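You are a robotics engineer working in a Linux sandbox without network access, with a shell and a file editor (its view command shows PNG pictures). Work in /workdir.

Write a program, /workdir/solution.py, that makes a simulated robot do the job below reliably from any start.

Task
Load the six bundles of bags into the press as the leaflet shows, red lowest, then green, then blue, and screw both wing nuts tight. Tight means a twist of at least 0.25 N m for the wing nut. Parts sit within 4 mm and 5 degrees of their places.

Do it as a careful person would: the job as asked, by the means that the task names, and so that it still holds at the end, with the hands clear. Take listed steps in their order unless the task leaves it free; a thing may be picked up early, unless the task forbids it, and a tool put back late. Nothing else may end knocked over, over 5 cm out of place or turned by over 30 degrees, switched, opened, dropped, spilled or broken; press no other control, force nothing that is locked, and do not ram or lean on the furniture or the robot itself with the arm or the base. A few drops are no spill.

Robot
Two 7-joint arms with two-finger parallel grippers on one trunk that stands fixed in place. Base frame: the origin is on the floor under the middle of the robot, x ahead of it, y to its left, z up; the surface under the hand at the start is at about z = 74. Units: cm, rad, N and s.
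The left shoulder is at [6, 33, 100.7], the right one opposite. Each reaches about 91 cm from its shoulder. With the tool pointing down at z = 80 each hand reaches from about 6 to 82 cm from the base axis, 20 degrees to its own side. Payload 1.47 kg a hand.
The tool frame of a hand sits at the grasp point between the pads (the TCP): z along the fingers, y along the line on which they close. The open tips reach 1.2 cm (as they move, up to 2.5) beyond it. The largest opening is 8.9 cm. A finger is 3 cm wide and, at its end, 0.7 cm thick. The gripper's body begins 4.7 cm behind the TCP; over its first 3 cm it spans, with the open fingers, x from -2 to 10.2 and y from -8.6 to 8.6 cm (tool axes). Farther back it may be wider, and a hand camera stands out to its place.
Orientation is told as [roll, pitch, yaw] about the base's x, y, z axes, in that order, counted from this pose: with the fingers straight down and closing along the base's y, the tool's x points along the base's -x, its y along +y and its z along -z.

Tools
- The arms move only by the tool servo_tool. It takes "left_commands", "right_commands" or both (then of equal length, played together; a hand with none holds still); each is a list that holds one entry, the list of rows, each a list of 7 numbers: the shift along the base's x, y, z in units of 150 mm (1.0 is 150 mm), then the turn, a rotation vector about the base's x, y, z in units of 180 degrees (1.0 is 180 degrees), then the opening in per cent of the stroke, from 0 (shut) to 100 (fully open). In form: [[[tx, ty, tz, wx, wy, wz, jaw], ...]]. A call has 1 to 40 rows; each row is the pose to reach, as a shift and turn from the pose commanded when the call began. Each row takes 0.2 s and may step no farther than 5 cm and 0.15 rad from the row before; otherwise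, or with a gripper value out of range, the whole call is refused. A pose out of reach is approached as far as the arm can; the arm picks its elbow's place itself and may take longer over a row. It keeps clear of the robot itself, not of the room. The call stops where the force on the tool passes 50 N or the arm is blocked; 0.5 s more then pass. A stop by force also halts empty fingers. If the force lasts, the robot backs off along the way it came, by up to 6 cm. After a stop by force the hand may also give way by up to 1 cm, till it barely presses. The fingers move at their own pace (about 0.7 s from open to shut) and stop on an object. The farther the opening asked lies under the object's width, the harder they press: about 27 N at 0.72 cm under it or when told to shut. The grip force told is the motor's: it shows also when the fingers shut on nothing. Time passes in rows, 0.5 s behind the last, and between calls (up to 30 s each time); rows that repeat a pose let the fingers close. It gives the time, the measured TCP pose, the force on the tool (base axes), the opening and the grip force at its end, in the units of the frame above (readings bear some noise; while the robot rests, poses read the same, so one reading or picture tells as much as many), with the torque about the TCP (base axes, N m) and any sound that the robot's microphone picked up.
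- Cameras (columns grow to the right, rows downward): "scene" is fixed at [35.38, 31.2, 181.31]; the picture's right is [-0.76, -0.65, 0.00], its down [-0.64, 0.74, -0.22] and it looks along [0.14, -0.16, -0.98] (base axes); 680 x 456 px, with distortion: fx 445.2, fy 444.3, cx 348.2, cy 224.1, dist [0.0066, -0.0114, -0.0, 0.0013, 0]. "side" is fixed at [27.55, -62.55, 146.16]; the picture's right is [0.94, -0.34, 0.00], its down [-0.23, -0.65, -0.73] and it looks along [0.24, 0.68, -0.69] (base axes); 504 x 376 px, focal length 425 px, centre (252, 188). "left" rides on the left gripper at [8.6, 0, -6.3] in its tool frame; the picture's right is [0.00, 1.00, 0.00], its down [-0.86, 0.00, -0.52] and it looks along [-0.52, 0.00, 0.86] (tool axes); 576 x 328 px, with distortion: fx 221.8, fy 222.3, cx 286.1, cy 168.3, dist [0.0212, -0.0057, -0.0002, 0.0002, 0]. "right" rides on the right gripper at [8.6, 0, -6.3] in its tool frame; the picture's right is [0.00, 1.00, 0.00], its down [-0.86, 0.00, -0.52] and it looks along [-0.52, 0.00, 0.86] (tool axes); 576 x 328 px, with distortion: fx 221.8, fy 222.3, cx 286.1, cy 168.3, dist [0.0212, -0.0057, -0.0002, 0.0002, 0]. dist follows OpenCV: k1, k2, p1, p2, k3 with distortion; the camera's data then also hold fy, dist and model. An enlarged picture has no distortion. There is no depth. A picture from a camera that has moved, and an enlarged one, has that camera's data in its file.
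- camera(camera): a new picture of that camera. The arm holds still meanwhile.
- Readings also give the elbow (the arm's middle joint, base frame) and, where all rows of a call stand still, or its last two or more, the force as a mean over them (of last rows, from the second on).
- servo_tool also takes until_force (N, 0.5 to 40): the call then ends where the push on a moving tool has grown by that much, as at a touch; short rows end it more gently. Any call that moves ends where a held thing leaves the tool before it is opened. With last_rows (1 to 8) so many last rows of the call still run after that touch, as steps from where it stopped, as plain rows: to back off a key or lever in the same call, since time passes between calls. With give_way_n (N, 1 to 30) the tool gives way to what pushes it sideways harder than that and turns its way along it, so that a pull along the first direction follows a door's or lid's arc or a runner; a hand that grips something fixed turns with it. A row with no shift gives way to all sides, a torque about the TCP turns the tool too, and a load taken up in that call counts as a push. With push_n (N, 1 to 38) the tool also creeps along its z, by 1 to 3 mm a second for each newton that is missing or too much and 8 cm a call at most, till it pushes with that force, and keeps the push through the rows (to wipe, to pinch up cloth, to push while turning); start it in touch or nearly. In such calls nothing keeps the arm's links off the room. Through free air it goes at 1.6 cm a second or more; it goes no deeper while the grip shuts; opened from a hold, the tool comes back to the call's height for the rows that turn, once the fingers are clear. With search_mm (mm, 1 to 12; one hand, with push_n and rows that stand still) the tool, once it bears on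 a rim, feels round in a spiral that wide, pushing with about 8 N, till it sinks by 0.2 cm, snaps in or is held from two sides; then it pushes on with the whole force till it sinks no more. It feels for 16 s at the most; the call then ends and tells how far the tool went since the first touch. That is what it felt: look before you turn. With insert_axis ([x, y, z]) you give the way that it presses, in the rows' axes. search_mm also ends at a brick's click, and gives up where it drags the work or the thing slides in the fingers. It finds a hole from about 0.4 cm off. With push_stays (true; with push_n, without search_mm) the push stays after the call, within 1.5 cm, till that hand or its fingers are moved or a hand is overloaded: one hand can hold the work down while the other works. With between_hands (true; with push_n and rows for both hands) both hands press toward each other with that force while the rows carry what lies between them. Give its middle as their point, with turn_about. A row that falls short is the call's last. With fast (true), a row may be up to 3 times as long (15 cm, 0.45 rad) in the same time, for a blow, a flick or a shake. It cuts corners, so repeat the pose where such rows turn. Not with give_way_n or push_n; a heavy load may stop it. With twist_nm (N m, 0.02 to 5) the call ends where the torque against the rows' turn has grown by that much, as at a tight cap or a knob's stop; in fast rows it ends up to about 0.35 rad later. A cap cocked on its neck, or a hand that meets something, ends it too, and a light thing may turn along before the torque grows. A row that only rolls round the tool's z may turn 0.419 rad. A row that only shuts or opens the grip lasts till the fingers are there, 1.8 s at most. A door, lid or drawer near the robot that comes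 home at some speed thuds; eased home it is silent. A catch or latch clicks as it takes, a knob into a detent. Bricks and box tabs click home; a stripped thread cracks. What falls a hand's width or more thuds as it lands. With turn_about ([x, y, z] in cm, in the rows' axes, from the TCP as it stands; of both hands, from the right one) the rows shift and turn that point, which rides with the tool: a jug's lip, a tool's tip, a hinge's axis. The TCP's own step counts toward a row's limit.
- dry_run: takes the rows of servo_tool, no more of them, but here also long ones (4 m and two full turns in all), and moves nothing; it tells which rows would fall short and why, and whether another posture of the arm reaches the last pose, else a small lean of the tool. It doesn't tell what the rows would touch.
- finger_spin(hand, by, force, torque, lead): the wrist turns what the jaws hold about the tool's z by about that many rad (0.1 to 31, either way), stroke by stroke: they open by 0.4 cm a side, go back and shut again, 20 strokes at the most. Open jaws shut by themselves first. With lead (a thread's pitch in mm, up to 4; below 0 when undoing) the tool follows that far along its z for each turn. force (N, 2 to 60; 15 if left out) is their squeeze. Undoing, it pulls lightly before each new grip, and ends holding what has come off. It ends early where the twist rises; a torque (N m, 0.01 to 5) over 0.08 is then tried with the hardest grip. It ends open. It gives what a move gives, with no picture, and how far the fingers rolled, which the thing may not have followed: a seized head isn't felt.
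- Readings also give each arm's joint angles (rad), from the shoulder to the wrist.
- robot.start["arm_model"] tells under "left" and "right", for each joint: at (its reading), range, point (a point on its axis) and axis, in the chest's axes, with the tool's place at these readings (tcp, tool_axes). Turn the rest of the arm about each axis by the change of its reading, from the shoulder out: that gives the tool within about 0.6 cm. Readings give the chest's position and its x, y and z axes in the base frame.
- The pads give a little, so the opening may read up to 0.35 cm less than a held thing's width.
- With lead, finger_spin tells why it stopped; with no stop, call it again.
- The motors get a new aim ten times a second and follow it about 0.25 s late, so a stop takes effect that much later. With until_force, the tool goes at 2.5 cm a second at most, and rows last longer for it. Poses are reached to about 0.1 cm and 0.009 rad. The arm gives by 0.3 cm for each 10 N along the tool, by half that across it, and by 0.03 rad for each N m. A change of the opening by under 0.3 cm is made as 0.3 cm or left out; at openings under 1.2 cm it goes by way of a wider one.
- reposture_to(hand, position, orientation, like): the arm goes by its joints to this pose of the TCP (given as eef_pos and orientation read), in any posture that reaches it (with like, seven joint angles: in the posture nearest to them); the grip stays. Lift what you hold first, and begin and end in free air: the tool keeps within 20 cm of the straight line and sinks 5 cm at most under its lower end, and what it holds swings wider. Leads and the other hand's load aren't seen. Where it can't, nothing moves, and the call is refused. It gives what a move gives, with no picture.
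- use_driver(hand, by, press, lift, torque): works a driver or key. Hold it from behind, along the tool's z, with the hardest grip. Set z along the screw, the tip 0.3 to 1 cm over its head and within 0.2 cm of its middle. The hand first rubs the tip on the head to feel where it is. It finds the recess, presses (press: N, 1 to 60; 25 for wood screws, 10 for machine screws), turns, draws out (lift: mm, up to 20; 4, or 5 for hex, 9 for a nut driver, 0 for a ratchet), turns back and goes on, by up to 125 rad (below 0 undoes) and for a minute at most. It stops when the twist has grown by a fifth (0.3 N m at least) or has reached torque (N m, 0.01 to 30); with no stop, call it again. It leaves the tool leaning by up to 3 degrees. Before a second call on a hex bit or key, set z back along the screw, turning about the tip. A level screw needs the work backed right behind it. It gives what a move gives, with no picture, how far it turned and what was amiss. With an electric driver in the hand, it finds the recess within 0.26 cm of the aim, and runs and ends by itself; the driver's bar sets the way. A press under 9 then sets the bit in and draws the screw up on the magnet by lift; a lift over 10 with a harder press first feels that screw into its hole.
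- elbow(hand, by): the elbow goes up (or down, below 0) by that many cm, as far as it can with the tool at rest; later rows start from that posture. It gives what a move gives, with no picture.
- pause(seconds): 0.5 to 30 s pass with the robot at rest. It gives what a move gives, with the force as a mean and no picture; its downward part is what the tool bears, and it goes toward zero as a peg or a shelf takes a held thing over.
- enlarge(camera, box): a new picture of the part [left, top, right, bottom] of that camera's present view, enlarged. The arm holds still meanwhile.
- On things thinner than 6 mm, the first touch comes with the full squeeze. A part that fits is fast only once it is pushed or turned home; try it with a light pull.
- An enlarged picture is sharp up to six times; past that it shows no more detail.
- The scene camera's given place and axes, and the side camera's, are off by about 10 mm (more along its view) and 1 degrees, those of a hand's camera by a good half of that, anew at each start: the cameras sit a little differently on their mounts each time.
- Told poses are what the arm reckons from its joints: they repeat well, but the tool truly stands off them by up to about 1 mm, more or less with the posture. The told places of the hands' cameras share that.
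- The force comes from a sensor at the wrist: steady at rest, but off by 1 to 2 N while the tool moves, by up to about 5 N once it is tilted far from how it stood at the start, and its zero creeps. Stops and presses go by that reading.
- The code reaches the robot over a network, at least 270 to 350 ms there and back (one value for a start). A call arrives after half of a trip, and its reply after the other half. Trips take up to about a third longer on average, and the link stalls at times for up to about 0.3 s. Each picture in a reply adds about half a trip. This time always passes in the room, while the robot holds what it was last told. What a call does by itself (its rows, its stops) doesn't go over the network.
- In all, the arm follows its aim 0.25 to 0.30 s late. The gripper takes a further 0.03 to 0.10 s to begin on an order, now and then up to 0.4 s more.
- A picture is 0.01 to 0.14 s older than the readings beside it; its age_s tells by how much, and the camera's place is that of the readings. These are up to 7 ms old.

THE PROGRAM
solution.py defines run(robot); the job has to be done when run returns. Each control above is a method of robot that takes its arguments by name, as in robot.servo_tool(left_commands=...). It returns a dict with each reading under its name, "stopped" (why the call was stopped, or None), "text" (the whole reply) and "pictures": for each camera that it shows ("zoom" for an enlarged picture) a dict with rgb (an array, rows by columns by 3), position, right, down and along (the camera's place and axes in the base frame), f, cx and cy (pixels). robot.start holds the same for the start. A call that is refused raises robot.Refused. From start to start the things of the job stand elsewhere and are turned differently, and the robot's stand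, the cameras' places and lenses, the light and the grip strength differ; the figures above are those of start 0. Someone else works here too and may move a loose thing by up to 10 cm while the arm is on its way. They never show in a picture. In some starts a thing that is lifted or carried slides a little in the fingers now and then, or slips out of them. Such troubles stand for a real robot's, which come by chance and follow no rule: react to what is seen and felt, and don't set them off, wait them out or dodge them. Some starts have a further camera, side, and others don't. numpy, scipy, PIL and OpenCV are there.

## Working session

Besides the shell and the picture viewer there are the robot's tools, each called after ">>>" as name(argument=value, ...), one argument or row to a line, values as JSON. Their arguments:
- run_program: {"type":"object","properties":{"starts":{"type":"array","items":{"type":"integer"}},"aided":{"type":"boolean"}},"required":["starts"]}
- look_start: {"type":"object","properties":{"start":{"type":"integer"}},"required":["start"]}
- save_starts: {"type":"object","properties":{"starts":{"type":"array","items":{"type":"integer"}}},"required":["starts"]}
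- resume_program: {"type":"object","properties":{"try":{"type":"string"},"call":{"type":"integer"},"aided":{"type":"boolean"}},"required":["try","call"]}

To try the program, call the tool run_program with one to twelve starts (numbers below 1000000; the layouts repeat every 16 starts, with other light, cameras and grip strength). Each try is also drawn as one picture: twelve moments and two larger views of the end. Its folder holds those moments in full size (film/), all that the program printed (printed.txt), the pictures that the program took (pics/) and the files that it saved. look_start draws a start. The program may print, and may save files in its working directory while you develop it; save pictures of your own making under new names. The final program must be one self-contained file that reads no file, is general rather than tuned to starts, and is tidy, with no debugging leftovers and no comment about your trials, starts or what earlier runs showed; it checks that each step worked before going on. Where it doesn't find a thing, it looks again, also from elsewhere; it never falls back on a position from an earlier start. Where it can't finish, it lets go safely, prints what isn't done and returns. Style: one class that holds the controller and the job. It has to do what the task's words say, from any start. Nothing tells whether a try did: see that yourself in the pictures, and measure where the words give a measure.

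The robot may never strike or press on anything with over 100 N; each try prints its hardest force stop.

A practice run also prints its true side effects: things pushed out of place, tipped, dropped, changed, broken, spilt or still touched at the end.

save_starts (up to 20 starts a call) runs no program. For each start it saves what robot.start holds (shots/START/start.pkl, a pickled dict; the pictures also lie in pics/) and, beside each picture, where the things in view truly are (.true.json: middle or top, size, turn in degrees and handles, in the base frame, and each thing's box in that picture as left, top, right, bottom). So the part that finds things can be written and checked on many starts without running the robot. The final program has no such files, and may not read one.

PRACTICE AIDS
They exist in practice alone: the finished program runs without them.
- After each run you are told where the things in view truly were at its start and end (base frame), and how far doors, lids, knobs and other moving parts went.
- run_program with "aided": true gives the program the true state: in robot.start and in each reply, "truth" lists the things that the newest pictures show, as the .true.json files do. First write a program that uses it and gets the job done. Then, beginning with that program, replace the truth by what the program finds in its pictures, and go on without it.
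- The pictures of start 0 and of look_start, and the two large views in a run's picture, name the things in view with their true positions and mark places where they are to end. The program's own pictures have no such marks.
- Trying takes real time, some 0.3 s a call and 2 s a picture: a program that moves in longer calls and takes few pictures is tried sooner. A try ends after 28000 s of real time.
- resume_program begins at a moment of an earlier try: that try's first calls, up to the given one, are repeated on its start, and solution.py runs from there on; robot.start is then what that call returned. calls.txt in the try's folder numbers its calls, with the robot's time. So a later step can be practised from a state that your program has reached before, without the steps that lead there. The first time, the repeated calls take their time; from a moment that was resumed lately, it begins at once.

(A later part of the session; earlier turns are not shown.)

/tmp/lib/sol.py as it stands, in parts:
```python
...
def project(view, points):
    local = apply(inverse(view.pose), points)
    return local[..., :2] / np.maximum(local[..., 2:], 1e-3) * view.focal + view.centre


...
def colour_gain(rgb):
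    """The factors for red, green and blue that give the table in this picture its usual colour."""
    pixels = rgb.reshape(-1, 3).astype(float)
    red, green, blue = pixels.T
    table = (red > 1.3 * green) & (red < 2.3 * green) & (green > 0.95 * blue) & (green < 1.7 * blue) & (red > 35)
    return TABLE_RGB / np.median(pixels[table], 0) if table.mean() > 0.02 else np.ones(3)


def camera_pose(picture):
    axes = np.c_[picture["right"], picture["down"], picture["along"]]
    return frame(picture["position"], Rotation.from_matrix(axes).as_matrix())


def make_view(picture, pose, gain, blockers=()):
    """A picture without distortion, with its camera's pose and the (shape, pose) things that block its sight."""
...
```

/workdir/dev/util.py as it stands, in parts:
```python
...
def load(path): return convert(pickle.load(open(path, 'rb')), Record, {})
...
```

View /tmp/a.png

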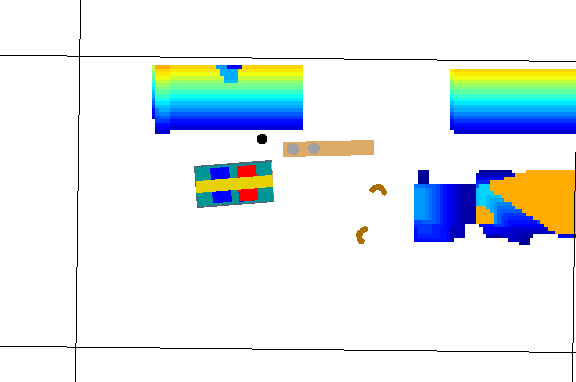

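View /workdir/runs/020_start47/film.png

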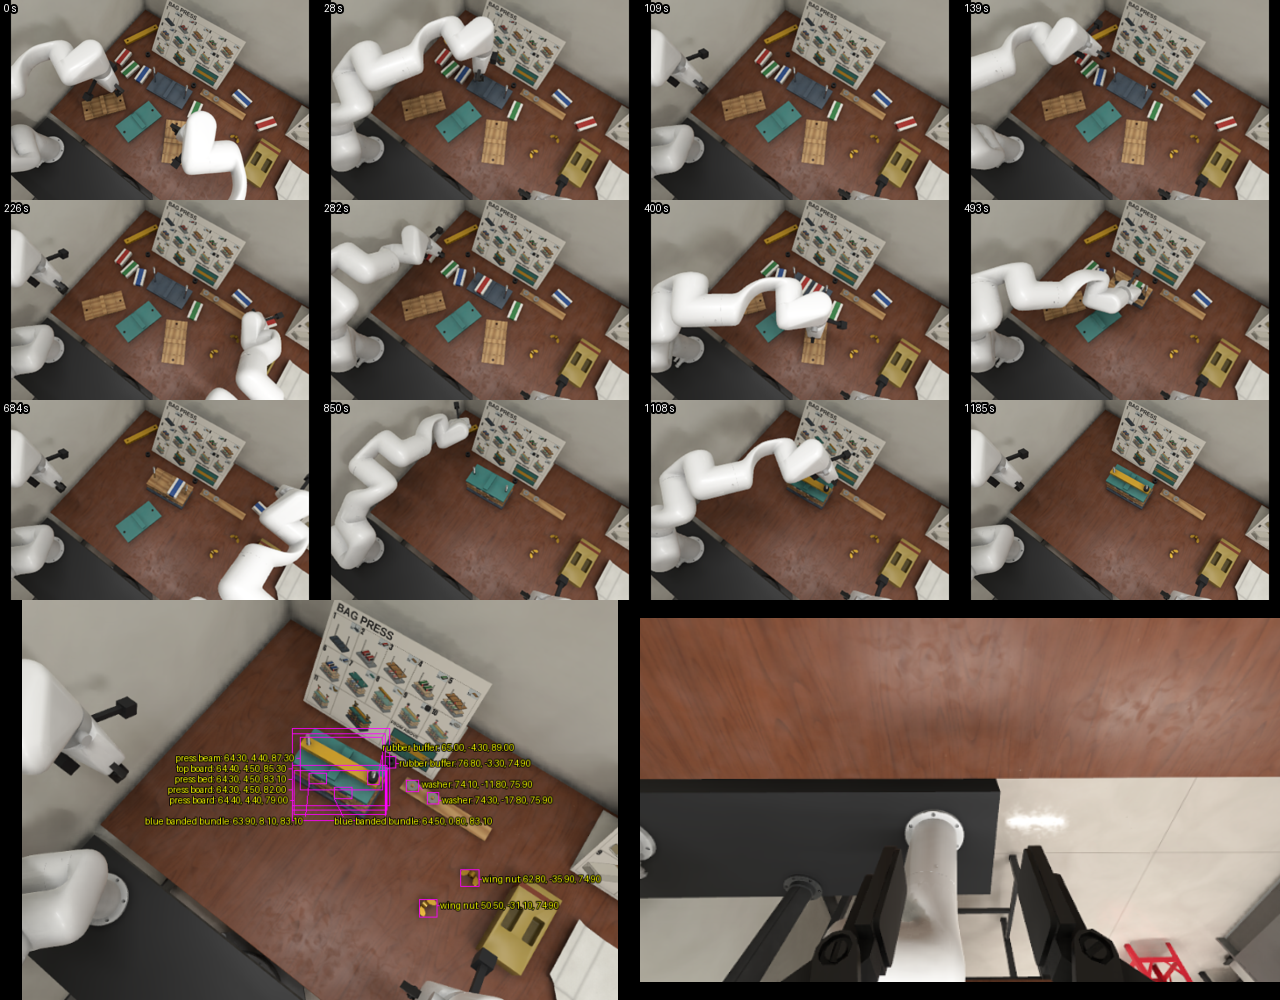

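>>> run_program(
  starts=[48,49,50,51,52,53,54,55,56,57],
  aided=true,
)

```text
start 48: the program ran to its end; ended at 1890 s after 789 calls; force stops 0; side effects: none; picture: runs/023_start48/film.png
truly, at the start (base frame, cm): press bed middle [63.4, 10.9, 83.1], turned -85.0 degrees; red banded bundle middle [62.8, 47.6, 75.1], turned 90.0 degrees; red banded bundle middle [59.4, -16.8, 75.1], turned 83.0 degrees; press board middle [43.3, 35.3, 74.8], turned 105.0 degrees; green banded bundle middle [60.2, -7.4, 75.1], turned -109.0 degrees; green banded bundle middle [59.5, 36.5, 75.1], turned -46.0 degrees; press board middle [36.0, -20.0, 74.8], turned 129.0 degrees; blue banded bundle middle [63.6, 26.4, 75.1], turned -93.0 degrees; blue banded bundle middle [67.3, -26.2, 75.1], turned 0.0 degrees; top board middle [40.8, 10.2, 75.1], turned -126.0 degrees; press beam middle [74.3, 35.8, 74.8], turned -92.0 degrees; rubber buffer middle [73.9, 17.6, 74.9], turned 142.0 degrees; rubber buffer middle [73.7, 8.2, 74.9], turned 12.0 degrees; washer middle [74.6, -6.3, 75.9], turned -90.0 degrees; washer middle [74.6, -12.3, 75.9], turned -90.0 degrees; wing nut middle [84.9, -7.7, 74.9], turned 64.0 degrees
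truly, at the end (base frame, cm): press bed middle [63.4, 10.9, 83.1], turned -85.0 degrees; red banded bundle middle [63.0, 14.6, 77.1], turned -85.0 degrees; red banded bundle middle [63.8, 7.3, 77.1], turned 95.0 degrees; press board middle [63.5, 10.9, 79.0], turned 94.0 degrees; green banded bundle middle [63.7, 7.3, 80.1], turned -86.0 degrees; green banded bundle middle [63.2, 14.6, 80.1], turned -85.0 degrees; press board middle [63.5, 10.8, 82.0], turned -85.0 degrees; blue banded bundle middle [63.1, 14.5, 83.1], turned 94.0 degrees; blue banded bundle middle [63.8, 7.1, 83.1], turned -85.0 degrees; top board middle [63.5, 11.0, 85.3], turned -85.0 degrees; press beam middle [63.4, 10.8, 87.3], turned -85.0 degrees; rubber buffer middle [62.7, 19.6, 89.0], turned 63.0 degrees; rubber buffer middle [64.1, 2.2, 89.0], turned 81.0 degrees; washer middle [62.7, 19.8, 90.0], turned -122.0 degrees; washer middle [64.1, 2.2, 90.0], turned -79.0 degrees; wing nut middle [64.1, 2.2, 92.2], turned 173.0 degrees
Trouble: the buffer is not as it was.
Trouble: the nut has rolled.
Trouble: the nut is not in the fingers.
Trouble: the nut has rolled.
Trouble: the nut is not in the fingers.
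Giving up, as the nut is not in the fingers. Not done: loading the nut layer, tightening the wing nuts.
calls 788 time 1890.1

start 49: the program ran to its end; ended at 1731 s after 731 calls; force stops 0; side effects: none; picture: runs/023_start49/film.png
truly, at the start (base frame, cm): press bed middle [64.5, 4.2, 83.1], turned -90.0 degrees; red banded bundle middle [62.0, 36.4, 75.1], turned -85.0 degrees; red banded bundle middle [84.5, -28.6, 75.1], turned 66.0 degrees; press board middle [42.2, 35.5, 74.8], turned 129.0 degrees; green banded bundle middle [74.7, 8.0, 75.1], turned -178.0 degrees; green banded bundle middle [64.5, 26.4, 75.1], turned -8.0 degrees; press board middle [37.5, -16.9, 74.8], turned -48.0 degrees; blue banded bundle middle [63.1, 44.2, 75.1], turned 90.0 degrees; blue banded bundle middle [63.2, -34.2, 75.1], turned -96.0 degrees; top board middle [42.7, 14.1, 75.1], turned 12.0 degrees; press beam middle [74.1, 28.3, 74.8], turned -89.0 degrees; rubber buffer middle [47.5, 0.3, 74.9], turned 123.0 degrees; rubber buffer middle [62.3, -21.2, 74.9], turned 19.0 degrees; washer middle [74.9, -10.3, 75.9], turned -91.0 degrees; washer middle [74.7, -16.3, 75.9], turned -91.0 degrees; wing nut middle [54.7, -10.6, 74.9], turned 112.0 degrees
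truly, at the end (base frame, cm): press bed middle [64.5, 4.2, 83.1], turned -90.0 degrees; red banded bundle middle [64.4, 0.5, 77.1], turned 90.0 degrees; red banded bundle middle [64.5, 7.9, 77.1], turned 90.0 degrees; press board middle [64.5, 4.2, 81.9], turned 90.0 degrees; green banded bundle middle [64.5, 0.6, 80.0], turned -90.0 degrees; green banded bundle middle [64.4, 8.0, 80.0], turned -90.0 degrees; press board middle [64.4, 4.3, 79.0], turned 90.0 degrees; blue banded bundle middle [64.4, 7.9, 83.0], turned -90.0 degrees; blue banded bundle middle [64.5, 0.5, 83.0], turned -90.0 degrees; top board middle [64.5, 4.1, 85.2], turned -90.0 degrees; press beam middle [64.6, 4.1, 87.2], turned -90.0 degrees; rubber buffer middle [64.5, 13.0, 88.9], turned -51.0 degrees; rubber buffer middle [64.6, -4.5, 88.8], turned -78.0 degrees; washer middle [64.6, 13.0, 89.9], turned -118.0 degrees; washer middle [64.6, -4.6, 89.9], turned -83.0 degrees; wing nut middle [64.5, -4.6, 91.2], turned -23.0 degrees
Trouble: the nut has rolled.
The press is loaded and both wing nuts are tight.
calls 730 time 1730.5

start 50: the program ran to its end; ended at 1710 s after 737 calls; force stops 0; side effects: none; picture: runs/023_start50/film.png
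truly, at the start (base frame, cm): press bed middle [63.9, 15.6, 83.1], turned -97.0 degrees; red banded bundle middle [65.4, 51.2, 75.1], turned -68.0 degrees; red banded bundle middle [88.3, -29.7, 75.1], turned -41.0 degrees; press board middle [41.9, 45.0, 74.8], turned 170.0 degrees; green banded bundle middle [59.5, -6.9, 75.1], turned -73.0 degrees; green banded bundle middle [62.5, 40.3, 75.1], turned 135.0 degrees; press board middle [41.7, -14.2, 74.8], turned 129.0 degrees; blue banded bundle middle [64.5, 31.2, 75.1], turned -90.0 degrees; blue banded bundle middle [62.8, -21.1, 75.1], turned -6.0 degrees; top board middle [45.5, 20.6, 75.1], turned -119.0 degrees; press beam middle [75.0, 39.8, 74.8], turned -85.0 degrees; rubber buffer middle [74.9, 22.2, 74.9], turned 128.0 degrees; rubber buffer middle [75.9, 7.3, 74.9], turned 25.0 degrees; washer middle [73.1, 0.0, 75.9], turned -87.0 degrees; washer middle [73.4, -6.0, 75.9], turned -87.0 degrees; wing nut middle [51.7, 2.5, 74.9], turned -51.0 degrees
truly, at the end (base frame, cm): press bed middle [63.8, 15.6, 83.1], turned -97.0 degrees; red banded bundle middle [64.3, 19.3, 77.1], turned -97.0 degrees; red banded bundle middle [63.4, 12.1, 77.1], turned -97.0 degrees; press board middle [63.9, 15.5, 79.0], turned -97.0 degrees; green banded bundle middle [63.4, 11.9, 80.0], turned -97.0 degrees; press board middle [63.9, 15.6, 81.9], turned -98.0 degrees; blue banded bundle middle [63.3, 12.1, 82.9], turned 82.0 degrees; top board middle [63.9, 15.6, 85.2], turned -97.0 degrees; press beam middle [63.9, 15.7, 87.1], turned -97.0 degrees; rubber buffer middle [62.7, 6.8, 88.8], turned 85.0 degrees; rubber buffer middle [65.0, 24.4, 88.9], turned -151.0 degrees; washer middle [65.0, 24.3, 89.9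], turned -118.0 degrees; washer middle [62.8, 6.9, 89.8], turned -71.0 degrees; wing nut middle [65.0, 24.3, 91.3], turned 81.0 degrees; wing nut middle [62.7, 6.9, 91.2], turned -79.0 degrees; gold block former middle [59.0, -40.3, 76.6], turned -90.0 degrees
Trouble: the buffer does not go down to its place.
Trouble: the nut has rolled.
The press is loaded and both wing nuts are tight.
calls 735 time 1710.0

start 51: the program ran to its end; ended at 1899 s after 804 calls; force stops 0; side effects: none; picture: runs/023_start51/film.png
truly, at the start (base frame, cm): press bed middle [64.1, 1.1, 83.1], turned -93.0 degrees; red banded bundle middle [63.5, 42.3, 75.1], turned -100.0 degrees; red banded bundle middle [83.8, -41.1, 75.1], turned -37.0 degrees; press board middle [45.0, 32.2, 74.8], turned 63.0 degrees; green banded bundle middle [56.1, -40.2, 75.1], turned 100.0 degrees; green banded bundle middle [63.0, 32.9, 75.1], turned -111.0 degrees; press board middle [36.7, -18.4, 74.8], turned -1.0 degrees; blue banded bundle middle [68.1, 22.5, 75.1], turned 64.0 degrees; blue banded bundle middle [60.1, -17.4, 75.1], turned -171.0 degrees; top board middle [50.8, 4.2, 75.1], turned -90.0 degrees; press beam middle [82.2, 33.9, 74.8], turned 63.0 degrees; rubber buffer middle [59.7, 17.9, 74.9], turned -94.0 degrees; rubber buffer middle [37.2, 4.1, 74.9], turned 25.0 degrees; washer middle [74.6, -11.3, 75.9], turned -90.0 degrees; washer middle [74.6, -17.3, 75.9], turned -90.0 degrees; wing nut middle [58.5, -29.8, 74.9], turned 102.0 degrees
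truly, at the end (base frame, cm): press bed middle [64.1, 1.1, 83.1], turned -93.0 degrees; red banded bundle middle [64.3, 4.7, 77.1], turned -93.0 degrees; press board middle [64.2, 1.2, 81.9], turned -94.0 degrees; green banded bundle middle [63.8, -2.5, 80.0], turned -93.0 degrees; green banded bundle middle [64.3, 4.8, 80.0], turned -93.0 degrees; press board middle [64.1, 1.1, 79.0], turned 87.0 degrees; blue banded bundle middle [64.0, -2.4, 83.0], turned 87.0 degrees; blue banded bundle middle [64.4, 4.9, 83.0], turned 87.0 degrees; top board middle [64.2, 1.1, 85.2], turned -94.0 degrees; press beam middle [64.2, 1.1, 87.2], turned -93.0 degrees; rubber buffer middle [63.7, -7.6, 88.9], turned 5.0 degrees; rubber buffer middle [64.7, 9.9, 88.9], turned -59.0 degrees; washer middle [64.7, 10.0, 89.9], turned -173.0 degrees; washer middle [63.6, -7.7, 89.9], turned -105.0 degrees; wing nut middle [64.7, 9.9, 91.3], turned 107.0 degrees; wing nut middle [63.6, -7.7, 91.3], turned 137.0 degrees
Trouble: stopped in row 4 (right hand): the held thing left the tool; the commanded pose is now the measured one.
Trouble: the nut has rolled.
Trouble: stopped in row 7 (right hand): the held thing left the tool; the commanded pose is now the measured one.
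Trouble: the nut has rolled.
The press is loaded and both wing nuts are tight.
calls 801 time 1898.8

start 52: the program ran to its end; ended at 2245 s after 1017 calls; force stops 0; side effects: none; picture: runs/023_start52/film.png
truly, at the start (base frame, cm): press bed middle [61.1, 3.1, 83.1], turned -95.0 degrees; red banded bundle middle [62.7, 40.6, 75.1], turned -54.0 degrees; red banded bundle middle [64.5, -20.8, 75.1], turned -90.0 degrees; press board middle [35.8, 23.7, 74.8], turned 60.0 degrees; green banded bundle middle [84.0, -30.5, 75.1], turned 158.0 degrees; green banded bundle middle [60.0, 29.2, 75.1], turned -103.0 degrees; press board middle [39.1, -19.5, 74.8], turned -171.0 degrees; blue banded bundle middle [61.8, 20.1, 75.1], turned -88.0 degrees; blue banded bundle middle [74.4, -38.7, 75.1], turned -178.0 degrees; top board middle [37.8, -0.3, 75.1], turned 27.0 degrees; press beam middle [73.4, 34.4, 74.8], turned -89.0 degrees; rubber buffer middle [84.6, 31.4, 74.9], turned 9.0 degrees; rubber buffer middle [73.2, 8.6, 74.9], turned -118.0 degrees; washer middle [73.0, -9.0, 75.9], turned -88.0 degrees; washer middle [73.2, -15.0, 75.9], turned -88.0 degrees; wing nut middle [62.8, -27.1, 74.9], turned -38.0 degrees
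truly, at the end (base frame, cm): press bed middle [61.1, 3.1, 83.1], turned -95.0 degrees; red banded bundle middle [61.4, 6.7, 77.1], turned -94.0 degrees; red banded bundle middle [60.8, -0.5, 77.1], turned -95.0 degrees; press board middle [61.0, 3.0, 81.9], turned 85.0 degrees; green banded bundle middle [61.2, 6.8, 80.0], turned 85.0 degrees; green banded bundle middle [60.6, -0.5, 80.0], turned 85.0 degrees; press board middle [61.0, 3.1, 79.0], turned -95.0 degrees; blue banded bundle middle [60.6, -0.5, 83.0], turned 85.0 degrees; blue banded bundle middle [61.2, 6.7, 83.0], turned -96.0 degrees; top board middle [61.1, 3.1, 85.2], turned 85.0 degrees; press beam middle [61.1, 3.1, 87.2], turned 85.0 degrees; rubber buffer middle [60.4, -5.7, 88.9], turned 10.0 degrees; washer middle [61.8, 11.9, 89.9], turned -178.0 degrees; washer middle [60.4, -5.7, 89.9], turned -88.0 degrees; wing nut middle [61.8, 11.9, 91.3], turned 43.0 degrees; wing nut middle [60.3, -5.7, 91.3], turned -27.0 degrees
Trouble: stopped in row 7 (left hand): the held thing left the tool; the commanded pose is now the measured one.
Trouble: stopped in row 7 (right hand): the held thing left the tool; the commanded pose is now the measured one.
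Trouble: the blue bundle does not go down to its place.
Trouble: the buffer does not go down to its place.
Trouble: the buffer does not go down to its place.
Trouble: the buffer does not go down to its place.
Trouble: the washer does not go down to its place.
Trouble: the washer does not go down to its place.
The press is loaded and both wing nuts are tight.
calls 1012 time 2244.7

start 53: the program ran to its end; ended at 1714 s after 724 calls; force stops 0; side effects: none; picture: runs/023_start53/film.png
truly, at the start (base frame, cm): press bed middle [62.0, 3.7, 83.1], turned -90.0 degrees; red banded bundle middle [62.6, 38.1, 75.1], turned -79.0 degrees; red banded bundle middle [66.0, -21.0, 75.1], turned -98.0 degrees; press board middle [39.9, 28.6, 74.8], turned -122.0 degrees; green banded bundle middle [62.1, -12.6, 75.1], turned -100.0 degrees; green banded bundle middle [64.5, 29.8, 75.1], turned -87.0 degrees; press board middle [42.4, -21.2, 74.8], turned -151.0 degrees; blue banded bundle middle [62.5, 20.7, 75.1], turned 64.0 degrees; blue banded bundle middle [62.5, -29.4, 75.1], turned -78.0 degrees; top board middle [44.8, 3.1, 75.1], turned -75.0 degrees; press beam middle [74.8, 29.9, 74.8], turned -95.0 degrees; rubber buffer middle [72.4, 4.9, 74.9], turned 152.0 degrees; rubber buffer middle [72.5, -1.5, 74.9], turned -103.0 degrees; washer middle [74.6, -11.3, 75.9], turned -90.0 degrees; washer middle [74.6, -17.3, 75.9], turned -90.0 degrees; wing nut middle [64.8, -41.6, 74.9], turned 21.0 degrees
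truly, at the end (base frame, cm): press bed middle [62.0, 3.7, 83.1], turned -90.0 degrees; red banded bundle middle [62.0, 0.1, 77.1], turned -90.0 degrees; red banded bundle middle [62.0, 7.3, 77.1], turned -90.0 degrees; press board middle [62.0, 3.6, 81.9], turned -90.0 degrees; green banded bundle middle [62.0, 7.4, 80.0], turned 90.0 degrees; green banded bundle middle [62.1, 0.0, 80.0], turned -90.0 degrees; press board middle [62.1, 3.7, 79.0], turned 90.0 degrees; blue banded bundle middle [61.9, 7.3, 83.0], turned 90.0 degrees; blue banded bundle middle [61.9, -0.1, 83.0], turned 90.0 degrees; top board middle [62.1, 3.6, 85.2], turned 90.0 degrees; press beam middle [62.1, 3.7, 87.2], turned 90.0 degrees; rubber buffer middle [62.1, -5.1, 88.8], turned -136.0 degrees; rubber buffer middle [62.1, 12.5, 88.9], turned -77.0 degrees; washer middle [62.0, 12.5, 89.9], turned -148.0 degrees; washer middle [62.1, -5.1, 89.9], turned -87.0 degrees; wing nut middle [62.1, -5.1, 91.2], turned -26.0 degrees
Trouble: stopped in row 6 (right hand): the held thing left the tool; the commanded pose is now the measured one.
Trouble: the blue bundle has shifted in the fingers.
Trouble: the nut has rolled.
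The press is loaded and both wing nuts are tight.
calls 723 time 1714.3

start 54: the program ran to its end; ended at 1701 s after 733 calls; force stops 0; side effects: none; picture: runs/023_start54/film.png
truly, at the start (base frame, cm): press bed middle [64.2, 5.7, 83.1], turned -90.0 degrees; red banded bundle middle [60.0, 38.8, 75.1], turned -30.0 degrees; red banded bundle middle [65.4, -22.6, 75.1], turned -91.0 degrees; press board middle [40.1, 28.0, 74.8], turned -45.0 degrees; green banded bundle middle [57.1, -14.6, 75.1], turned -97.0 degrees; green banded bundle middle [59.1, 28.7, 75.1], turned -94.0 degrees; press board middle [36.9, -23.3, 74.8], turned -103.0 degrees; blue banded bundle middle [63.9, 20.8, 75.1], turned -93.0 degrees; blue banded bundle middle [72.8, -41.1, 75.1], turned 180.0 degrees; top board middle [43.0, -1.1, 75.1], turned -174.0 degrees; press beam middle [73.8, 32.8, 74.8], turned -95.0 degrees; rubber buffer middle [74.9, 5.2, 74.9], turned -54.0 degrees; rubber buffer middle [89.3, -22.5, 74.9], turned 1.0 degrees; washer middle [73.9, -8.3, 75.9], turned -86.0 degrees; washer middle [74.3, -14.3, 75.9], turned -86.0 degrees; wing nut middle [49.0, -29.2, 74.9], turned 42.0 degrees
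truly, at the end (base frame, cm): press bed middle [64.2, 5.7, 83.1], turned -90.0 degrees; red banded bundle middle [64.2, 2.0, 77.1], turned -90.0 degrees; red banded bundle middle [64.2, 9.4, 77.1], turned -90.0 degrees; press board middle [64.2, 5.8, 79.0], turned -90.0 degrees; green banded bundle middle [64.2, 2.1, 80.0], turned -91.0 degrees; green banded bundle middle [64.2, 9.5, 80.0], turned 89.0 degrees; press board middle [64.2, 5.8, 81.9], turned 89.0 degrees; blue banded bundle middle [64.2, 2.1, 83.0], turned -91.0 degrees; blue banded bundle middle [64.3, 9.4, 83.0], turned -91.0 degrees; top board middle [64.3, 5.8, 85.2], turned -90.0 degrees; press beam middle [64.3, 5.7, 87.2], turned 90.0 degrees; rubber buffer middle [64.3, 14.6, 88.9], turned -37.0 degrees; rubber buffer middle [64.2, -3.1, 88.8], turned -87.0 degrees; washer middle [64.3, 14.6, 89.9], turned -130.0 degrees; washer middle [64.2, -3.0, 89.9], turned -86.0 degrees; wing nut middle [64.1, -3.1, 91.2], turned 92.0 degrees
Trouble: stopped in row 5 (right hand): the held thing left the tool; the commanded pose is now the measured one.
Trouble: stopped in row 4 (left hand): the held thing left the tool; the commanded pose is now the measured one.
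Trouble: stopped in row 4 (left hand): the held thing left the tool; the commanded pose is now the measured one.
Trouble: the nut has rolled.
The press is loaded and both wing nuts are tight.
calls 733 time 1701.1

start 55: the program ran to its end; ended at 1743 s after 731 calls; force stops 0; side effects: none; picture: runs/023_start55/film.png
truly, at the start (base frame, cm): press bed middle [64.9, 4.2, 83.1], turned -92.0 degrees; red banded bundle middle [85.3, 39.0, 75.1], turned 120.0 degrees; red banded bundle middle [64.8, -12.2, 75.1], turned -109.0 degrees; press board middle [42.4, 26.3, 74.8], turned -151.0 degrees; green banded bundle middle [88.6, -29.4, 75.1], turned 7.0 degrees; green banded bundle middle [65.3, 41.3, 75.1], turned 109.0 degrees; press board middle [47.6, -20.5, 74.8], turned 92.0 degrees; blue banded bundle middle [62.7, 24.6, 75.1], turned -90.0 degrees; blue banded bundle middle [64.6, -26.3, 75.1], turned -51.0 degrees; top board middle [48.0, 3.8, 75.1], turned -93.0 degrees; press beam middle [74.2, 29.2, 74.8], turned -90.0 degrees; rubber buffer middle [60.7, 33.5, 74.9], turned 180.0 degrees; rubber buffer middle [76.1, -1.9, 74.9], turned -75.0 degrees; washer middle [74.6, -11.3, 75.9], turned -90.0 degrees; washer middle [74.6, -17.3, 75.9], turned -90.0 degrees; wing nut middle [63.7, -36.6, 74.9], turned 27.0 degrees
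truly, at the end (base frame, cm): press bed middle [64.9, 4.2, 83.1], turned -92.0 degrees; red banded bundle middle [64.7, 0.6, 77.1], turned 87.0 degrees; red banded bundle middle [65.1, 7.9, 77.1], turned -92.0 degrees; press board middle [64.9, 4.2, 79.0], turned 88.0 degrees; green banded bundle middle [65.1, 7.9, 80.0], turned 88.0 degrees; green banded bundle middle [64.8, 0.6, 80.0], turned 88.0 degrees; press board middle [64.8, 4.3, 81.9], turned -92.0 degrees; blue banded bundle middle [64.7, 0.6, 82.9], turned -92.0 degrees; blue banded bundle middle [64.8, 8.0, 83.0], turned -92.0 degrees; top board middle [65.0, 4.2, 85.2], turned -92.0 degrees; press beam middle [64.8, 4.3, 87.1], turned -92.0 degrees; rubber buffer middle [65.2, 13.0, 88.9], turned -125.0 degrees; rubber buffer middle [64.5, -4.6, 88.8], turned -43.0 degrees; washer middle [65.3, 13.0, 89.9], turned -130.0 degrees; washer middle [64.6, -4.6, 89.8], turned -89.0 degrees; wing nut middle [65.2, 13.0, 91.3], turned 128.0 degrees
Trouble: the nut has rolled.
Trouble: the nut has rolled.
The press is loaded and both wing nuts are tight.
calls 730 time 1743.1

start 56: the program ran to its end; ended at 1588 s after 682 calls; force stops 0; side effects: none; picture: runs/023_start56/film.png
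truly, at the start (base frame, cm): press bed middle [63.8, 13.1, 83.1], turned -88.0 degrees; red banded bundle middle [64.6, 51.3, 75.1], turned -160.0 degrees; red banded bundle middle [84.7, -19.1, 75.1], turned 94.0 degrees; press board middle [44.8, 42.4, 74.8], turned 57.0 degrees; green banded bundle middle [55.5, -4.0, 75.1], turned -102.0 degrees; green banded bundle middle [63.8, 39.8, 75.1], turned -69.0 degrees; press board middle [40.7, -17.2, 74.8], turned 86.0 degrees; blue banded bundle middle [64.0, 30.4, 75.1], turned -94.0 degrees; blue banded bundle middle [55.1, -25.4, 75.1], turned -146.0 degrees; top board middle [44.5, 15.8, 75.1], turned 71.0 degrees; press beam middle [75.2, 39.2, 74.8], turned -94.0 degrees; rubber buffer middle [73.6, 18.9, 74.9], turned 68.0 degrees; rubber buffer middle [74.2, 12.8, 74.9], turned 139.0 degrees; washer middle [74.6, -1.3, 75.9], turned -90.0 degrees; washer middle [74.6, -7.3, 75.9], turned -90.0 degrees; wing nut middle [61.6, -13.7, 74.9], turned 172.0 degrees
truly, at the end (base frame, cm): press bed middle [63.8, 13.1, 83.1], turned -88.0 degrees; red banded bundle middle [64.0, 9.5, 77.1], turned 92.0 degrees; press board middle [63.9, 13.1, 79.0], turned 92.0 degrees; green banded bundle middle [63.6, 16.7, 80.0], turned -88.0 degrees; press board middle [63.8, 13.2, 81.9], turned -88.0 degrees; blue banded bundle middle [64.0, 9.6, 82.9], turned -88.0 degrees; blue banded bundle middle [63.7, 16.8, 83.0], turned -87.0 degrees; top board middle [63.8, 13.1, 85.2], turned 92.0 degrees; press beam middle [63.8, 13.1, 87.1], turned 92.0 degrees; rubber buffer middle [64.2, 4.3, 88.8], turned 48.0 degrees; rubber buffer middle [63.6, 21.9, 88.9], turned -103.0 degrees; washer middle [63.6, 21.9, 89.9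], turned -58.0 degrees; washer middle [64.1, 4.3, 89.9], turned -83.0 degrees; wing nut middle [63.5, 21.9, 91.3], turned 95.0 degrees; wing nut middle [64.1, 4.3, 91.2], turned -59.0 degrees; gold block former middle [59.0, -40.3, 76.6], turned -90.0 degrees
Trouble: the nut has rolled.
The press is loaded and both wing nuts are tight.
calls 681 time 1587.4

start 57: the program ran to its end; ended at 180 s after 86 calls; force stops 0; side effects: none; picture: runs/023_start57/film.png
truly, at the start (base frame, cm): press bed middle [60.8, 4.4, 83.1], turned -89.0 degrees; red banded bundle middle [65.6, 37.1, 75.1], turned 101.0 degrees; red banded bundle middle [60.8, -25.4, 75.1], turned 1.0 degrees; press board middle [48.1, 32.4, 74.8], turned -79.0 degrees; green banded bundle middle [61.4, -15.0, 75.1], turned -110.0 degrees; green banded bundle middle [65.6, 24.4, 75.1], turned -97.0 degrees; press board middle [40.1, -21.6, 74.8], turned -53.0 degrees; blue banded bundle middle [87.8, 36.6, 75.1], turned -157.0 degrees; blue banded bundle middle [83.1, -30.7, 75.1], turned 160.0 degrees; top board middle [38.9, 4.9, 75.1], turned 63.0 degrees; press beam middle [74.2, 29.2, 74.8], turned -90.0 degrees; rubber buffer middle [71.6, 10.0, 74.9], turned 168.0 degrees; rubber buffer middle [89.2, -21.0, 74.9], turned 103.0 degrees; washer middle [74.6, -11.3, 75.9], turned -90.0 degrees; washer middle [74.6, -17.3, 75.9], turned -90.0 degrees; wing nut middle [58.6, -35.9, 74.9], turned -49.0 degrees
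truly, at the end (base frame, cm): press bed middle [60.8, 4.4, 83.1], turned -89.0 degrees; red banded bundle middle [65.6, 37.1, 75.1], turned 101.0 degrees; red banded bundle middle [60.8, -25.4, 75.1], turned 1.0 degrees; press board middle [48.1, 32.4, 74.8], turned -79.0 degrees; green banded bundle middle [61.4, -15.0, 75.1], turned -110.0 degrees; green banded bundle middle [65.6, 24.4, 75.1], turned -97.0 degrees; press board middle [40.1, -21.6, 74.8], turned -53.0 degrees; blue banded bundle middle [87.8, 36.6, 75.1], turned -157.0 degrees; blue banded bundle middle [83.1, -30.7, 75.1], turned 160.0 degrees; top board middle [38.9, 4.9, 75.1], turned 63.0 degrees; press beam middle [74.2, 29.2, 74.8], turned -90.0 degrees; rubber buffer middle [71.6, 10.0, 74.9], turned 168.0 degrees; rubber buffer middle [89.2, -21.0, 74.9], turned 103.0 degrees; washer middle [74.6, -11.3, 75.9], turned -90.0 degrees; washer middle [74.6, -17.3, 75.9], turned -90.0 degrees; wing nut middle [58.6, -35.9, 74.9], turned -49.0 degrees
Trouble: the bed can't be measured.
Trouble: the bed can't be measured.
Trouble: the bed can't be measured.
Giving up, as the bed can't be measured. Not done: finding the parts, making room around the press, loading the red bundle layer, loading the board layer, loading the green bundle layer, loading the board layer, loading the blue bundle layer, loading the top board layer, loading the beam layer, loading the buffer layer, loading the washer layer, loading the nut layer, tightening the wing nuts.
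calls 86 time 179.6
```

```bash
cd /workdir; grep -n "MISHAP\|dump\|REFUSED" runs/023_start48/log.txt | tail -60 | cut -c1-200
```

```text
33:## dump 32 survey 
74:## dump 53 clear_around_press 
115:## dump 73 clear_around_press 
131:## MISHAP the buffer is not as it was
137:## dump 83 recover 
176:## dump 102 clear_around_press 
177:## dump 102 clear_around_press 
224:## dump 124 advance red bundle
263:## dump 143 advance red bundle
288:## dump 156 advance red bundle
337:## dump 180 advance red bundle
384:## dump 202 advance board
433:## dump 226 advance green bundle
480:## dump 248 advance green bundle
539:## dump 274 advance board
586:## dump 296 advance blue bundle
634:## dump 319 advance blue bundle
687:## dump 343 advance top board
747:## dump 369 advance beam
801:## dump 394 advance buffer
850:## dump 418 advance buffer
896:## dump 440 advance washer
948:## dump 464 advance washer
984:## dump 476 advance nut
1012:## dump 488 advance nut
1052:## dump 500 advance nut
1083:## dump 512 advance nut
1110:## dump 524 advance nut
1143:## dump 536 advance nut
1171:## dump 548 advance nut
1204:## dump 560 advance nut
1215:## MISHAP the nut has rolled
1219:## dump 566 recover 
1246:## dump 578 advance nut
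1279:## dump 590 advance nut
1311:## dump 602 advance nut
1342:## dump 614 advance nut
1374:## dump 626 advance nut
1406:## dump 638 advance nut
1438:## dump 650 advance nut
1470:## dump 662 advance nut
1501:## dump 674 advance nut
1529:## dump 686 advance nut
1556:## dump 698 advance nut
1583:## dump 710 advance nut
1628:## dump 729 advance nut
1656:## REFUSED reposture_to it found no way there; nothing moved {'hand': 'right', 'position': [50.71, 9.37, 99.19], 'orientation': [-0.78, 0.21, -2.18], 'like': [0.4, 0.64, 0.12, 1.24, 0.7, 1.52, -0
1694:## dump 757 advance nut
1717:## MISHAP the nut is not in the fingers
1745:## dump 773 recover 
1756:## MISHAP the nut has rolled
1760:## dump 779 recover 
1780:## MISHAP the nut is not in the fingers
```

```bash
cd /workdir; W=150 dev/lg 023_start57 0 45; ls runs/023_start57/pics | head -30
```

```text
1 reposture_to {hand: right} t=3.8 r p=[ 30.01 -37.92 109.98] F=[-0.3 0.2 0.2] T=[-0.03 -0.04 0. ] gap=8.88 g=0.0
2 reposture_to {hand: left} t=6.3 l p=[ 53.71 5.95 111.41] F=[ 0.3 0.3 -0.5] T=[-0.06 0.01 -0.03] gap=8.88 g=0.0
3 reposture_to {hand: left} t=8.7 l p=[ 47.55 21.28 111.07] F=[ 0.3 0.1 -0.1] T=[-0.01 0.02 -0.02] gap=8.88 g=0.0
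4 camera {camera: left}
5 reposture_to {hand: left} t=13.3 l p=[14.72 7.54 89.77] F=[-0.7 0.1 0. ] T=[-0.01 -0.08 0.01] gap=8.88 g=0.0
6 reposture_to {hand: left} t=16.7 l p=[ 59.92 4.47 104.07] F=[-0.1 0.2 -0.3] T=[-0.02 -0.01 0. ] gap=8.88 g=0.0
7 camera {camera: left}
8 reposture_to {hand: left} t=20.2 l p=[ 59.91 4.51 104.02] F=[-0.1 0.2 0. ] T=[-0.04 -0.01 0. ] gap=8.88 g=0.1
9 camera {camera: left}
10 reposture_to {hand: left} t=23.8 l p=[ 59.9 4.52 104.05] F=[-0.1 0.2 -0.2] T=[-0.03 -0.01 0. ] gap=8.88 g=0.1
11 camera {camera: left}
12 reposture_to {hand: left} t=27.2 l p=[ 59.87 4.57 104.04] F=[-0.2 0.3 0.1] T=[-0.04 -0.03 0. ] gap=8.88 g=0.1
13 camera {camera: left}
14 reposture_to {hand: left} t=35.1 l p=[ 70.06 12.2 105.02] F=[ 0. 0. -0.2] T=[-0.01 -0.01 -0.01] gap=8.88 g=0.1
15 camera {camera: left}
16 reposture_to {hand: left} t=37.5 l p=[ 75.53 34.62 105.04] F=[-0.4 0.1 0.1] T=[-0.01 -0.04 -0.02] gap=8.88 g=0.1
17 camera {camera: left}
18 reposture_to {hand: left} t=40.8 l p=[ 54.03 21.46 106.36] F=[-0.1 0.1 -0.1] T=[-0.01 -0.02 0. ] gap=8.88 g=0.1
19 reposture_to {hand: left} t=42.8 l p=[ 30.06 33.01 110.04] F=[-0.1 0.1 -0.4] T=[ 0. -0.01 0. ] gap=8.88 g=0.0
20 reposture_to {hand: right} t=44.8 r p=[ 46.33 -19.47 111.1 ] F=[0.3 0.2 0.1] T=[-0.02 0.05 0. ] gap=8.88 g=0.0
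21 camera {camera: right}
22 reposture_to {hand: right} t=50.1 r p=[ 56.44 1.32 103.99] F=[-0.1 0.2 0.1] T=[-0.03 0. 0.01] gap=8.88 g=0.0
23 camera {camera: right}
24 reposture_to {hand: right} t=53.5 r p=[ 56.42 1.34 103.98] F=[-0.3 -0.1 0.2] T=[ 0.01 -0.03 0.01] gap=8.88 g=0.1
25 camera {camera: right}
26 reposture_to {hand: right} t=57.1 r p=[ 56.42 1.35 103.99] F=[ 0.3 -0.2 0. ] T=[0.05 0.04 0. ] gap=8.88 g=0.0
27 camera {camera: right}
28 reposture_to {hand: right} t=60.5 r p=[ 56.4 1.33 104.01] F=[ 0. -0.3 0.3] T=[0.05 0.01 0. ] gap=8.88 g=0.1
29 camera {camera: right}
## MISHAP the bed cant be measured
30 reposture_to {hand: right} t=65.5 r p=[ 30. -37.9 109.95] F=[ 0.1 0. -0.1] T=[0.02 0.02 0. ] gap=8.88 g=0.0
31 reposture_to {hand: left} t=67.5 l p=[ 47.26 21.13 111.48] F=[ 0.1 0.3 -0.2] T=[-0.05 0.01 -0.02] gap=8.88 g=0.1
32 camera {camera: left}
33 reposture_to {hand: left} t=70.6 l p=[20.14 4.87 92.83] F=[ 0. -0.2 0. ] T=[ 0.03 0. -0.02] gap=8.88 g=0.0
34 reposture_to {hand: left} t=73.1 l p=[ 60.16 4.76 104.01] F=[ 0.1 0. -0.1] T=[0.01 0.01 0. ] gap=8.88 g=0.2
35 camera {camera: left}
36 reposture_to {hand: left} t=76.6 l p=[ 60.19 4.79 104.04] F=[ 0. 0. -0.2] T=[ 0. -0.01 0. ] gap=8.88 g=0.1
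37 camera {camera: left}
38 reposture_to {hand: left} t=80.4 l p=[ 60.15 4.77 103.97] F=[-0.1 0.2 -0.1] T=[-0.02 -0.02 0. ] gap=8.88 g=0.1
39 camera {camera: left}
40 reposture_to {hand: left} t=83.8 l p=[ 60.12 4.75 104.02] F=[-0.2 0.1 0. ] T=[-0.01 -0.03 0. ] gap=8.88 g=0.2
41 camera {camera: left}
42 reposture_to {hand: left} t=91.7 l p=[ 70.23 12.22 105.03] F=[ 0.3 0.2 -0.3] T=[-0.04 0.02 -0.02] gap=8.88 g=0.1
43 camera {camera: left}
44 reposture_to {hand: left} t=95.0 l p=[ 75.52 34.27 105.03] F=[0. 0.3 0. ] T=[-0.03 0. -0.01] gap=8.88 g=0.0
45 camera {camera: left}
000_left.json
000_left.png
000_right.json
000_right.png
000_scene.json
000_scene.png
000_side.json
000_side.png
005_left.json
005_left.png
009_left.json
009_left.png
012_left.json
012_left.png
014_left.json
014_left.png
017_left.json
017_left.png
020_left.json
020_left.png
022_left.json
022_left.png
027_right.json
027_right.png
030_right.json
030_right.png
032_right.json
032_right.png
035_right.json
035_right.png
```

```bash
cd /workdir; python - <<'E'
import cv2,numpy as np,glob
fs=sorted(glob.glob('runs/023_start57/pics/*_right.png'))[1:6]+sorted(glob.glob('runs/023_start57/pics/*_left.png'))[2:3]
ims=[cv2.imread(f) for f in fs]; print(fs,[i.shape for i in ims])
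cv2.imwrite('/tmp/a.png',np.vstack([np.hstack(ims[0:2]),np.hstack(ims[2:4]),np.hstack(ims[4:6])]))
E
cat runs/023_start57/pics/030_right.json; echo; cat dev/fake.py
```

```text
['runs/023_start57/pics/027_right.png', 'runs/023_start57/pics/030_right.png', 'runs/023_start57/pics/032_right.png', 'runs/023_start57/pics/035_right.png', 'runs/023_start57/pics/037_right.png', 'runs/023_start57/pics/009_left.png'] [(328, 576, 3), (328, 576, 3), (328, 576, 3), (328, 576, 3), (328, 576, 3), (328, 576, 3)]
{"position": [54.21, -7.11, 110.35], "right": [-0.963, 0.2697, 0.0029], "down": [0.2319, 0.8224, 0.5194], "along": [0.1377, 0.5008, -0.8545], "f": 221.8, "cx": 286.1, "cy": 168.3, "fy": 222.3, "dist": [0.0212, -0.0057, -0.0002, 0.0002, 0], "model": "radial", "age_s": 0.041}
from util import *
class Fake:
    """kinematics-only robot for offline planning tests"""
    class Refused(Exception): pass
    def __init__(s,start,state=None):
        s.start=start; s.st={k:v for k,v in (state or start).items() if k!='pictures'}; s.ch={k:joint_chain(start,k) for k in SIDES}; s.log=[]
    def put(s,side,q):
        T=forward(s.ch[side],q[None])[0][0]; s.st[side+'_joint angles']=list(q); s.st[side+'_eef_pos']=list(T[:3,3]); s.st[side+'_orientation']=list(Rotation.from_matrix(T[:3,:3]@HAND_DOWN).as_euler('xyz'))
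        s.st['stopped']=None; return dict(s.st)
    def reposture_to(s,hand,position,orientation,like):
        s.log.append((hand,np.array(s.st[hand+'_joint angles']),np.array(like))); return s.put(hand,np.array(like))
```

View /tmp/a.png

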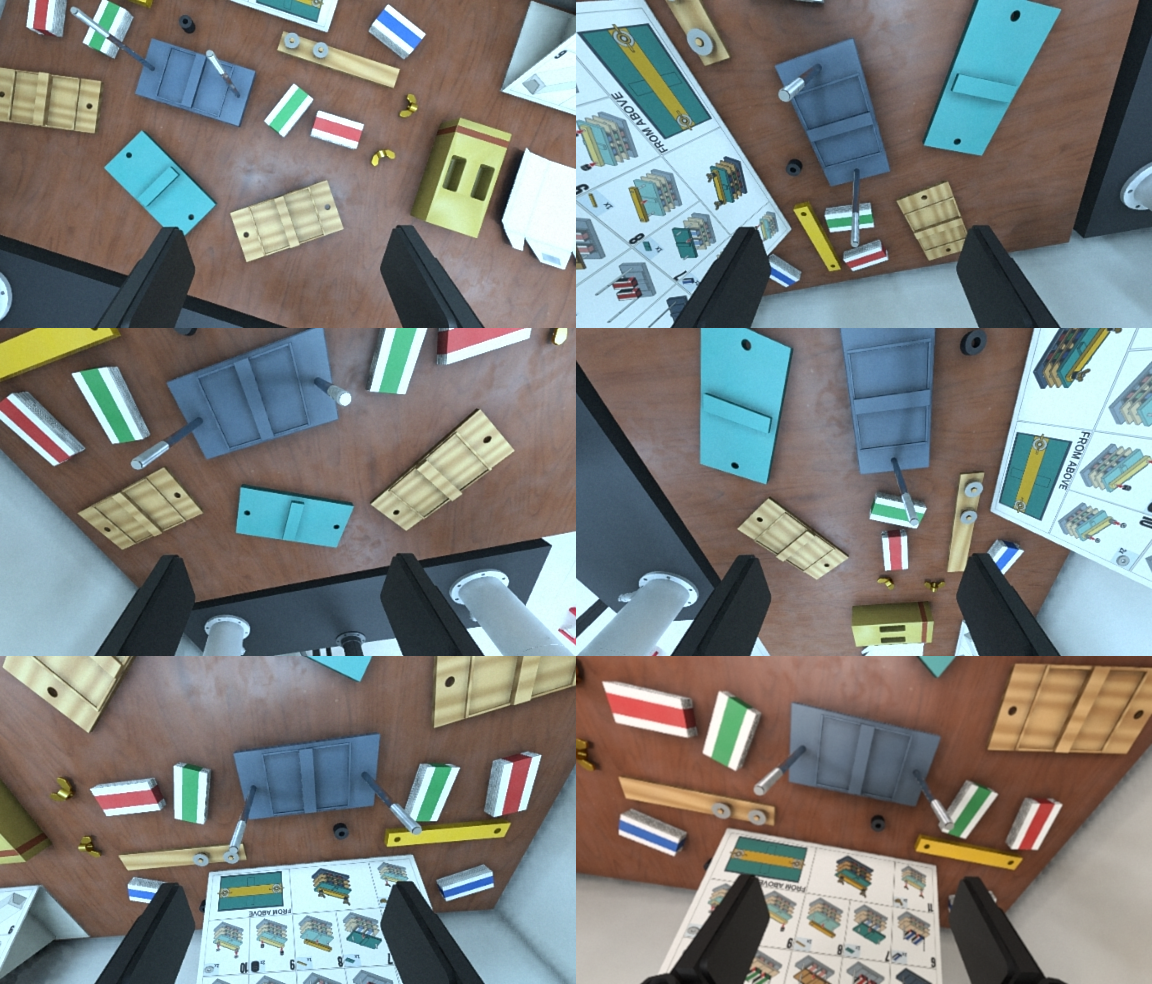

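```bash
cd /workdir/dev; cat > c2.py <<'E'
from util import *
def pic(f):
    p=json.load(open(f[:-3]+'json')); p['rgb']=cv2.imread(f)[:,:,::-1].copy(); return p
for side,fs in (('right',('000','027','030','032')),('left',('000','009'))):
  g=colour_gain(pic(f'/workdir/runs/023_start57/pics/000_{side}.png')['rgb'])
  for n in fs:
    p=pic(f'/workdir/runs/023_start57/pics/{n}_{side}.png'); v=make_view(p,camera_pose(p),g)
    px=p['rgb'].reshape(-1,3).astype(float); r,gr,b=px.T
    t=(r>1.3*gr)&(r<2.3*gr)&(gr>.95*b)&(gr<1.7*b)&(r>35)
    print(side,n,g,colour_gain(p['rgb']),t.mean().round(2),{k:round(m.mean(),3) for k,m in v.masks.items() if k in('table','slate','blue','bare')})
    P=np.array([[60.8,4.4,76]])+[[0,3,0],[2,-3,0],[-2,3,0]]
    for u in project(v,P).astype(int):
        if 0<=u[1]<328 and 0<=u[0]<576:
            c=v.rgb[u[1]-2:u[1]+3,u[0]-2:u[0]+3].reshape(-1,3).mean(0); print('   bed',c,cv2.cvtColor((c*g).astype(np.float32)[None,None],cv2.COLOR_RGB2HSV)[0,0])
E
python c2.py
```

```text
right 000 [1. 1. 1.] [1. 1. 1.] 0.02 {'table': np.float64(0.306), 'blue': np.float64(0.035), 'slate': np.float64(0.109), 'bare': np.float64(0.294)}
   bed [ 84.68 127.08 170.6 ] [210.391   0.504 170.6  ]
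   bed [ 90.2  134.52 178.8 ] [209.986   0.496 178.8  ]
   bed [ 86.4  128.04 171.4 ] [210.607   0.496 171.4  ]
right 027 [1. 1. 1.] [1.008 0.83  0.734] 0.04 {'table': np.float64(0.342), 'blue': np.float64(0.032), 'slate': np.float64(0.137), 'bare': np.float64(0.331)}
   bed [ 87.04 130.16 173.52] [210.083   0.498 173.52 ]
   bed [ 89.76 132.8  175.72] [209.958   0.489 175.72 ]
   bed [ 89.56 132.76 175.32] [209.776   0.489 175.32 ]
right 030 [1. 1. 1.] [1.147 0.94  0.829] 0.03 {'table': np.float64(0.236), 'blue': np.float64(0.049), 'slate': np.float64(0.261), 'bare': np.float64(0.229)}
   bed [ 69.28 101.88 134.72] [210.11    0.486 134.72 ]
   bed [ 62.2   90.28 117.8 ] [209.698   0.472 117.8  ]
   bed [ 69.48 101.32 132.84] [209.848   0.477 132.84 ]
right 032 [1. 1. 1.] [1. 1. 1.] 0.01 {'table': np.float64(0.207), 'blue': np.float64(0.067), 'slate': np.float64(0.243), 'bare': np.float64(0.196)}
   bed [ 80.36 115.24 150.08] [209.983   0.465 150.08 ]
   bed [ 68.28  99.96 129.44] [208.921   0.472 129.44 ]
   bed [ 85.24 121.   156.44] [209.865   0.455 156.44 ]
left 000 [1.033 1.    1.   ] [1.033 1.    1.   ] 0.44 {'table': np.float64(0.416), 'blue': np.float64(0.001), 'slate': np.float64(0.096), 'bare': np.float64(0.414)}
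   bed [ 95.12 112.4  131.4 ] [214.404   0.252 131.4  ]
   bed [ 93.88 110.44 128.8 ] [214.624   0.247 128.8  ]
   bed [ 96.64 113.   131.92] [215.381   0.243 131.92 ]
left 009 [1.033 1.    1.   ] [1.025 1.    0.983] 0.4 {'table': np.float64(0.381), 'blue': np.float64(0.002), 'slate': np.float64(0.061), 'bare': np.float64(0.378)}
   bed [ 84.36  97.56 112.04] [214.904   0.222 112.04 ]
   bed [ 88.92 101.88 116.28] [215.38   0.21 116.28]
   bed [ 88.   100.52 114.72] [215.782   0.208 114.72 ]
```

View /workdir/runs/023_start57/pics/000_right.png

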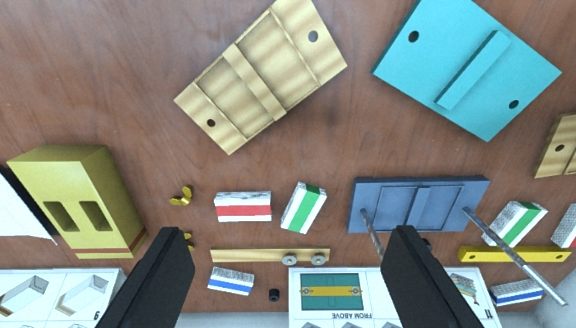

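>>> save_starts(
  starts=[200,201,202,203,204,205,206,207,208,209,210,211,212,213,214,215,216,217,218,219],
)

```text
shots/200: start.pkl, pics/000_scene.true.json, pics/000_right.true.json, pics/000_left.true.json, pics/000_side.true.json
shots/201: start.pkl, pics/000_scene.true.json, pics/000_right.true.json, pics/000_left.true.json, pics/000_side.true.json
shots/202: start.pkl, pics/000_scene.true.json, pics/000_right.true.json, pics/000_left.true.json, pics/000_side.true.json
shots/203: start.pkl, pics/000_scene.true.json, pics/000_right.true.json, pics/000_left.true.json, pics/000_side.true.json
shots/204: start.pkl, pics/000_scene.true.json, pics/000_right.true.json, pics/000_left.true.json, pics/000_side.true.json
shots/205: start.pkl, pics/000_scene.true.json, pics/000_right.true.json, pics/000_left.true.json, pics/000_side.true.json
shots/206: start.pkl, pics/000_scene.true.json, pics/000_right.true.json, pics/000_left.true.json, pics/000_side.true.json
shots/207: start.pkl, pics/000_scene.true.json, pics/000_right.true.json, pics/000_left.true.json, pics/000_side.true.json
shots/208: start.pkl, pics/000_scene.true.json, pics/000_right.true.json, pics/000_left.true.json, pics/000_side.true.json
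shots/209: start.pkl, pics/000_scene.true.json, pics/000_right.true.json, pics/000_left.true.json, pics/000_side.true.json
shots/210: start.pkl, pics/000_scene.true.json, pics/000_right.true.json, pics/000_left.true.json, pics/000_side.true.json
shots/211: start.pkl, pics/000_scene.true.json, pics/000_right.true.json, pics/000_left.true.json, pics/000_side.true.json
shots/212: start.pkl, pics/000_scene.true.json, pics/000_right.true.json, pics/000_left.true.json, pics/000_side.true.json
shots/213: start.pkl, pics/000_scene.true.json, pics/000_right.true.json, pics/000_left.true.json, pics/000_side.true.json
shots/214: start.pkl, pics/000_scene.true.json, pics/000_right.true.json, pics/000_left.true.json, pics/000_side.true.json
shots/215: start.pkl, pics/000_scene.true.json, pics/000_right.true.json, pics/000_left.true.json, pics/000_side.true.json
shots/216: start.pkl, pics/000_scene.true.json, pics/000_right.true.json, pics/000_left.true.json, pics/000_side.true.json
shots/217: start.pkl, pics/000_scene.true.json, pics/000_right.true.json, pics/000_left.true.json, pics/000_side.true.json
shots/218: start.pkl, pics/000_scene.true.json, pics/000_right.true.json, pics/000_left.true.json, pics/000_side.true.json
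shots/219: start.pkl, pics/000_scene.true.json, pics/000_right.true.json, pics/000_left.true.json, pics/000_side.true.json
```

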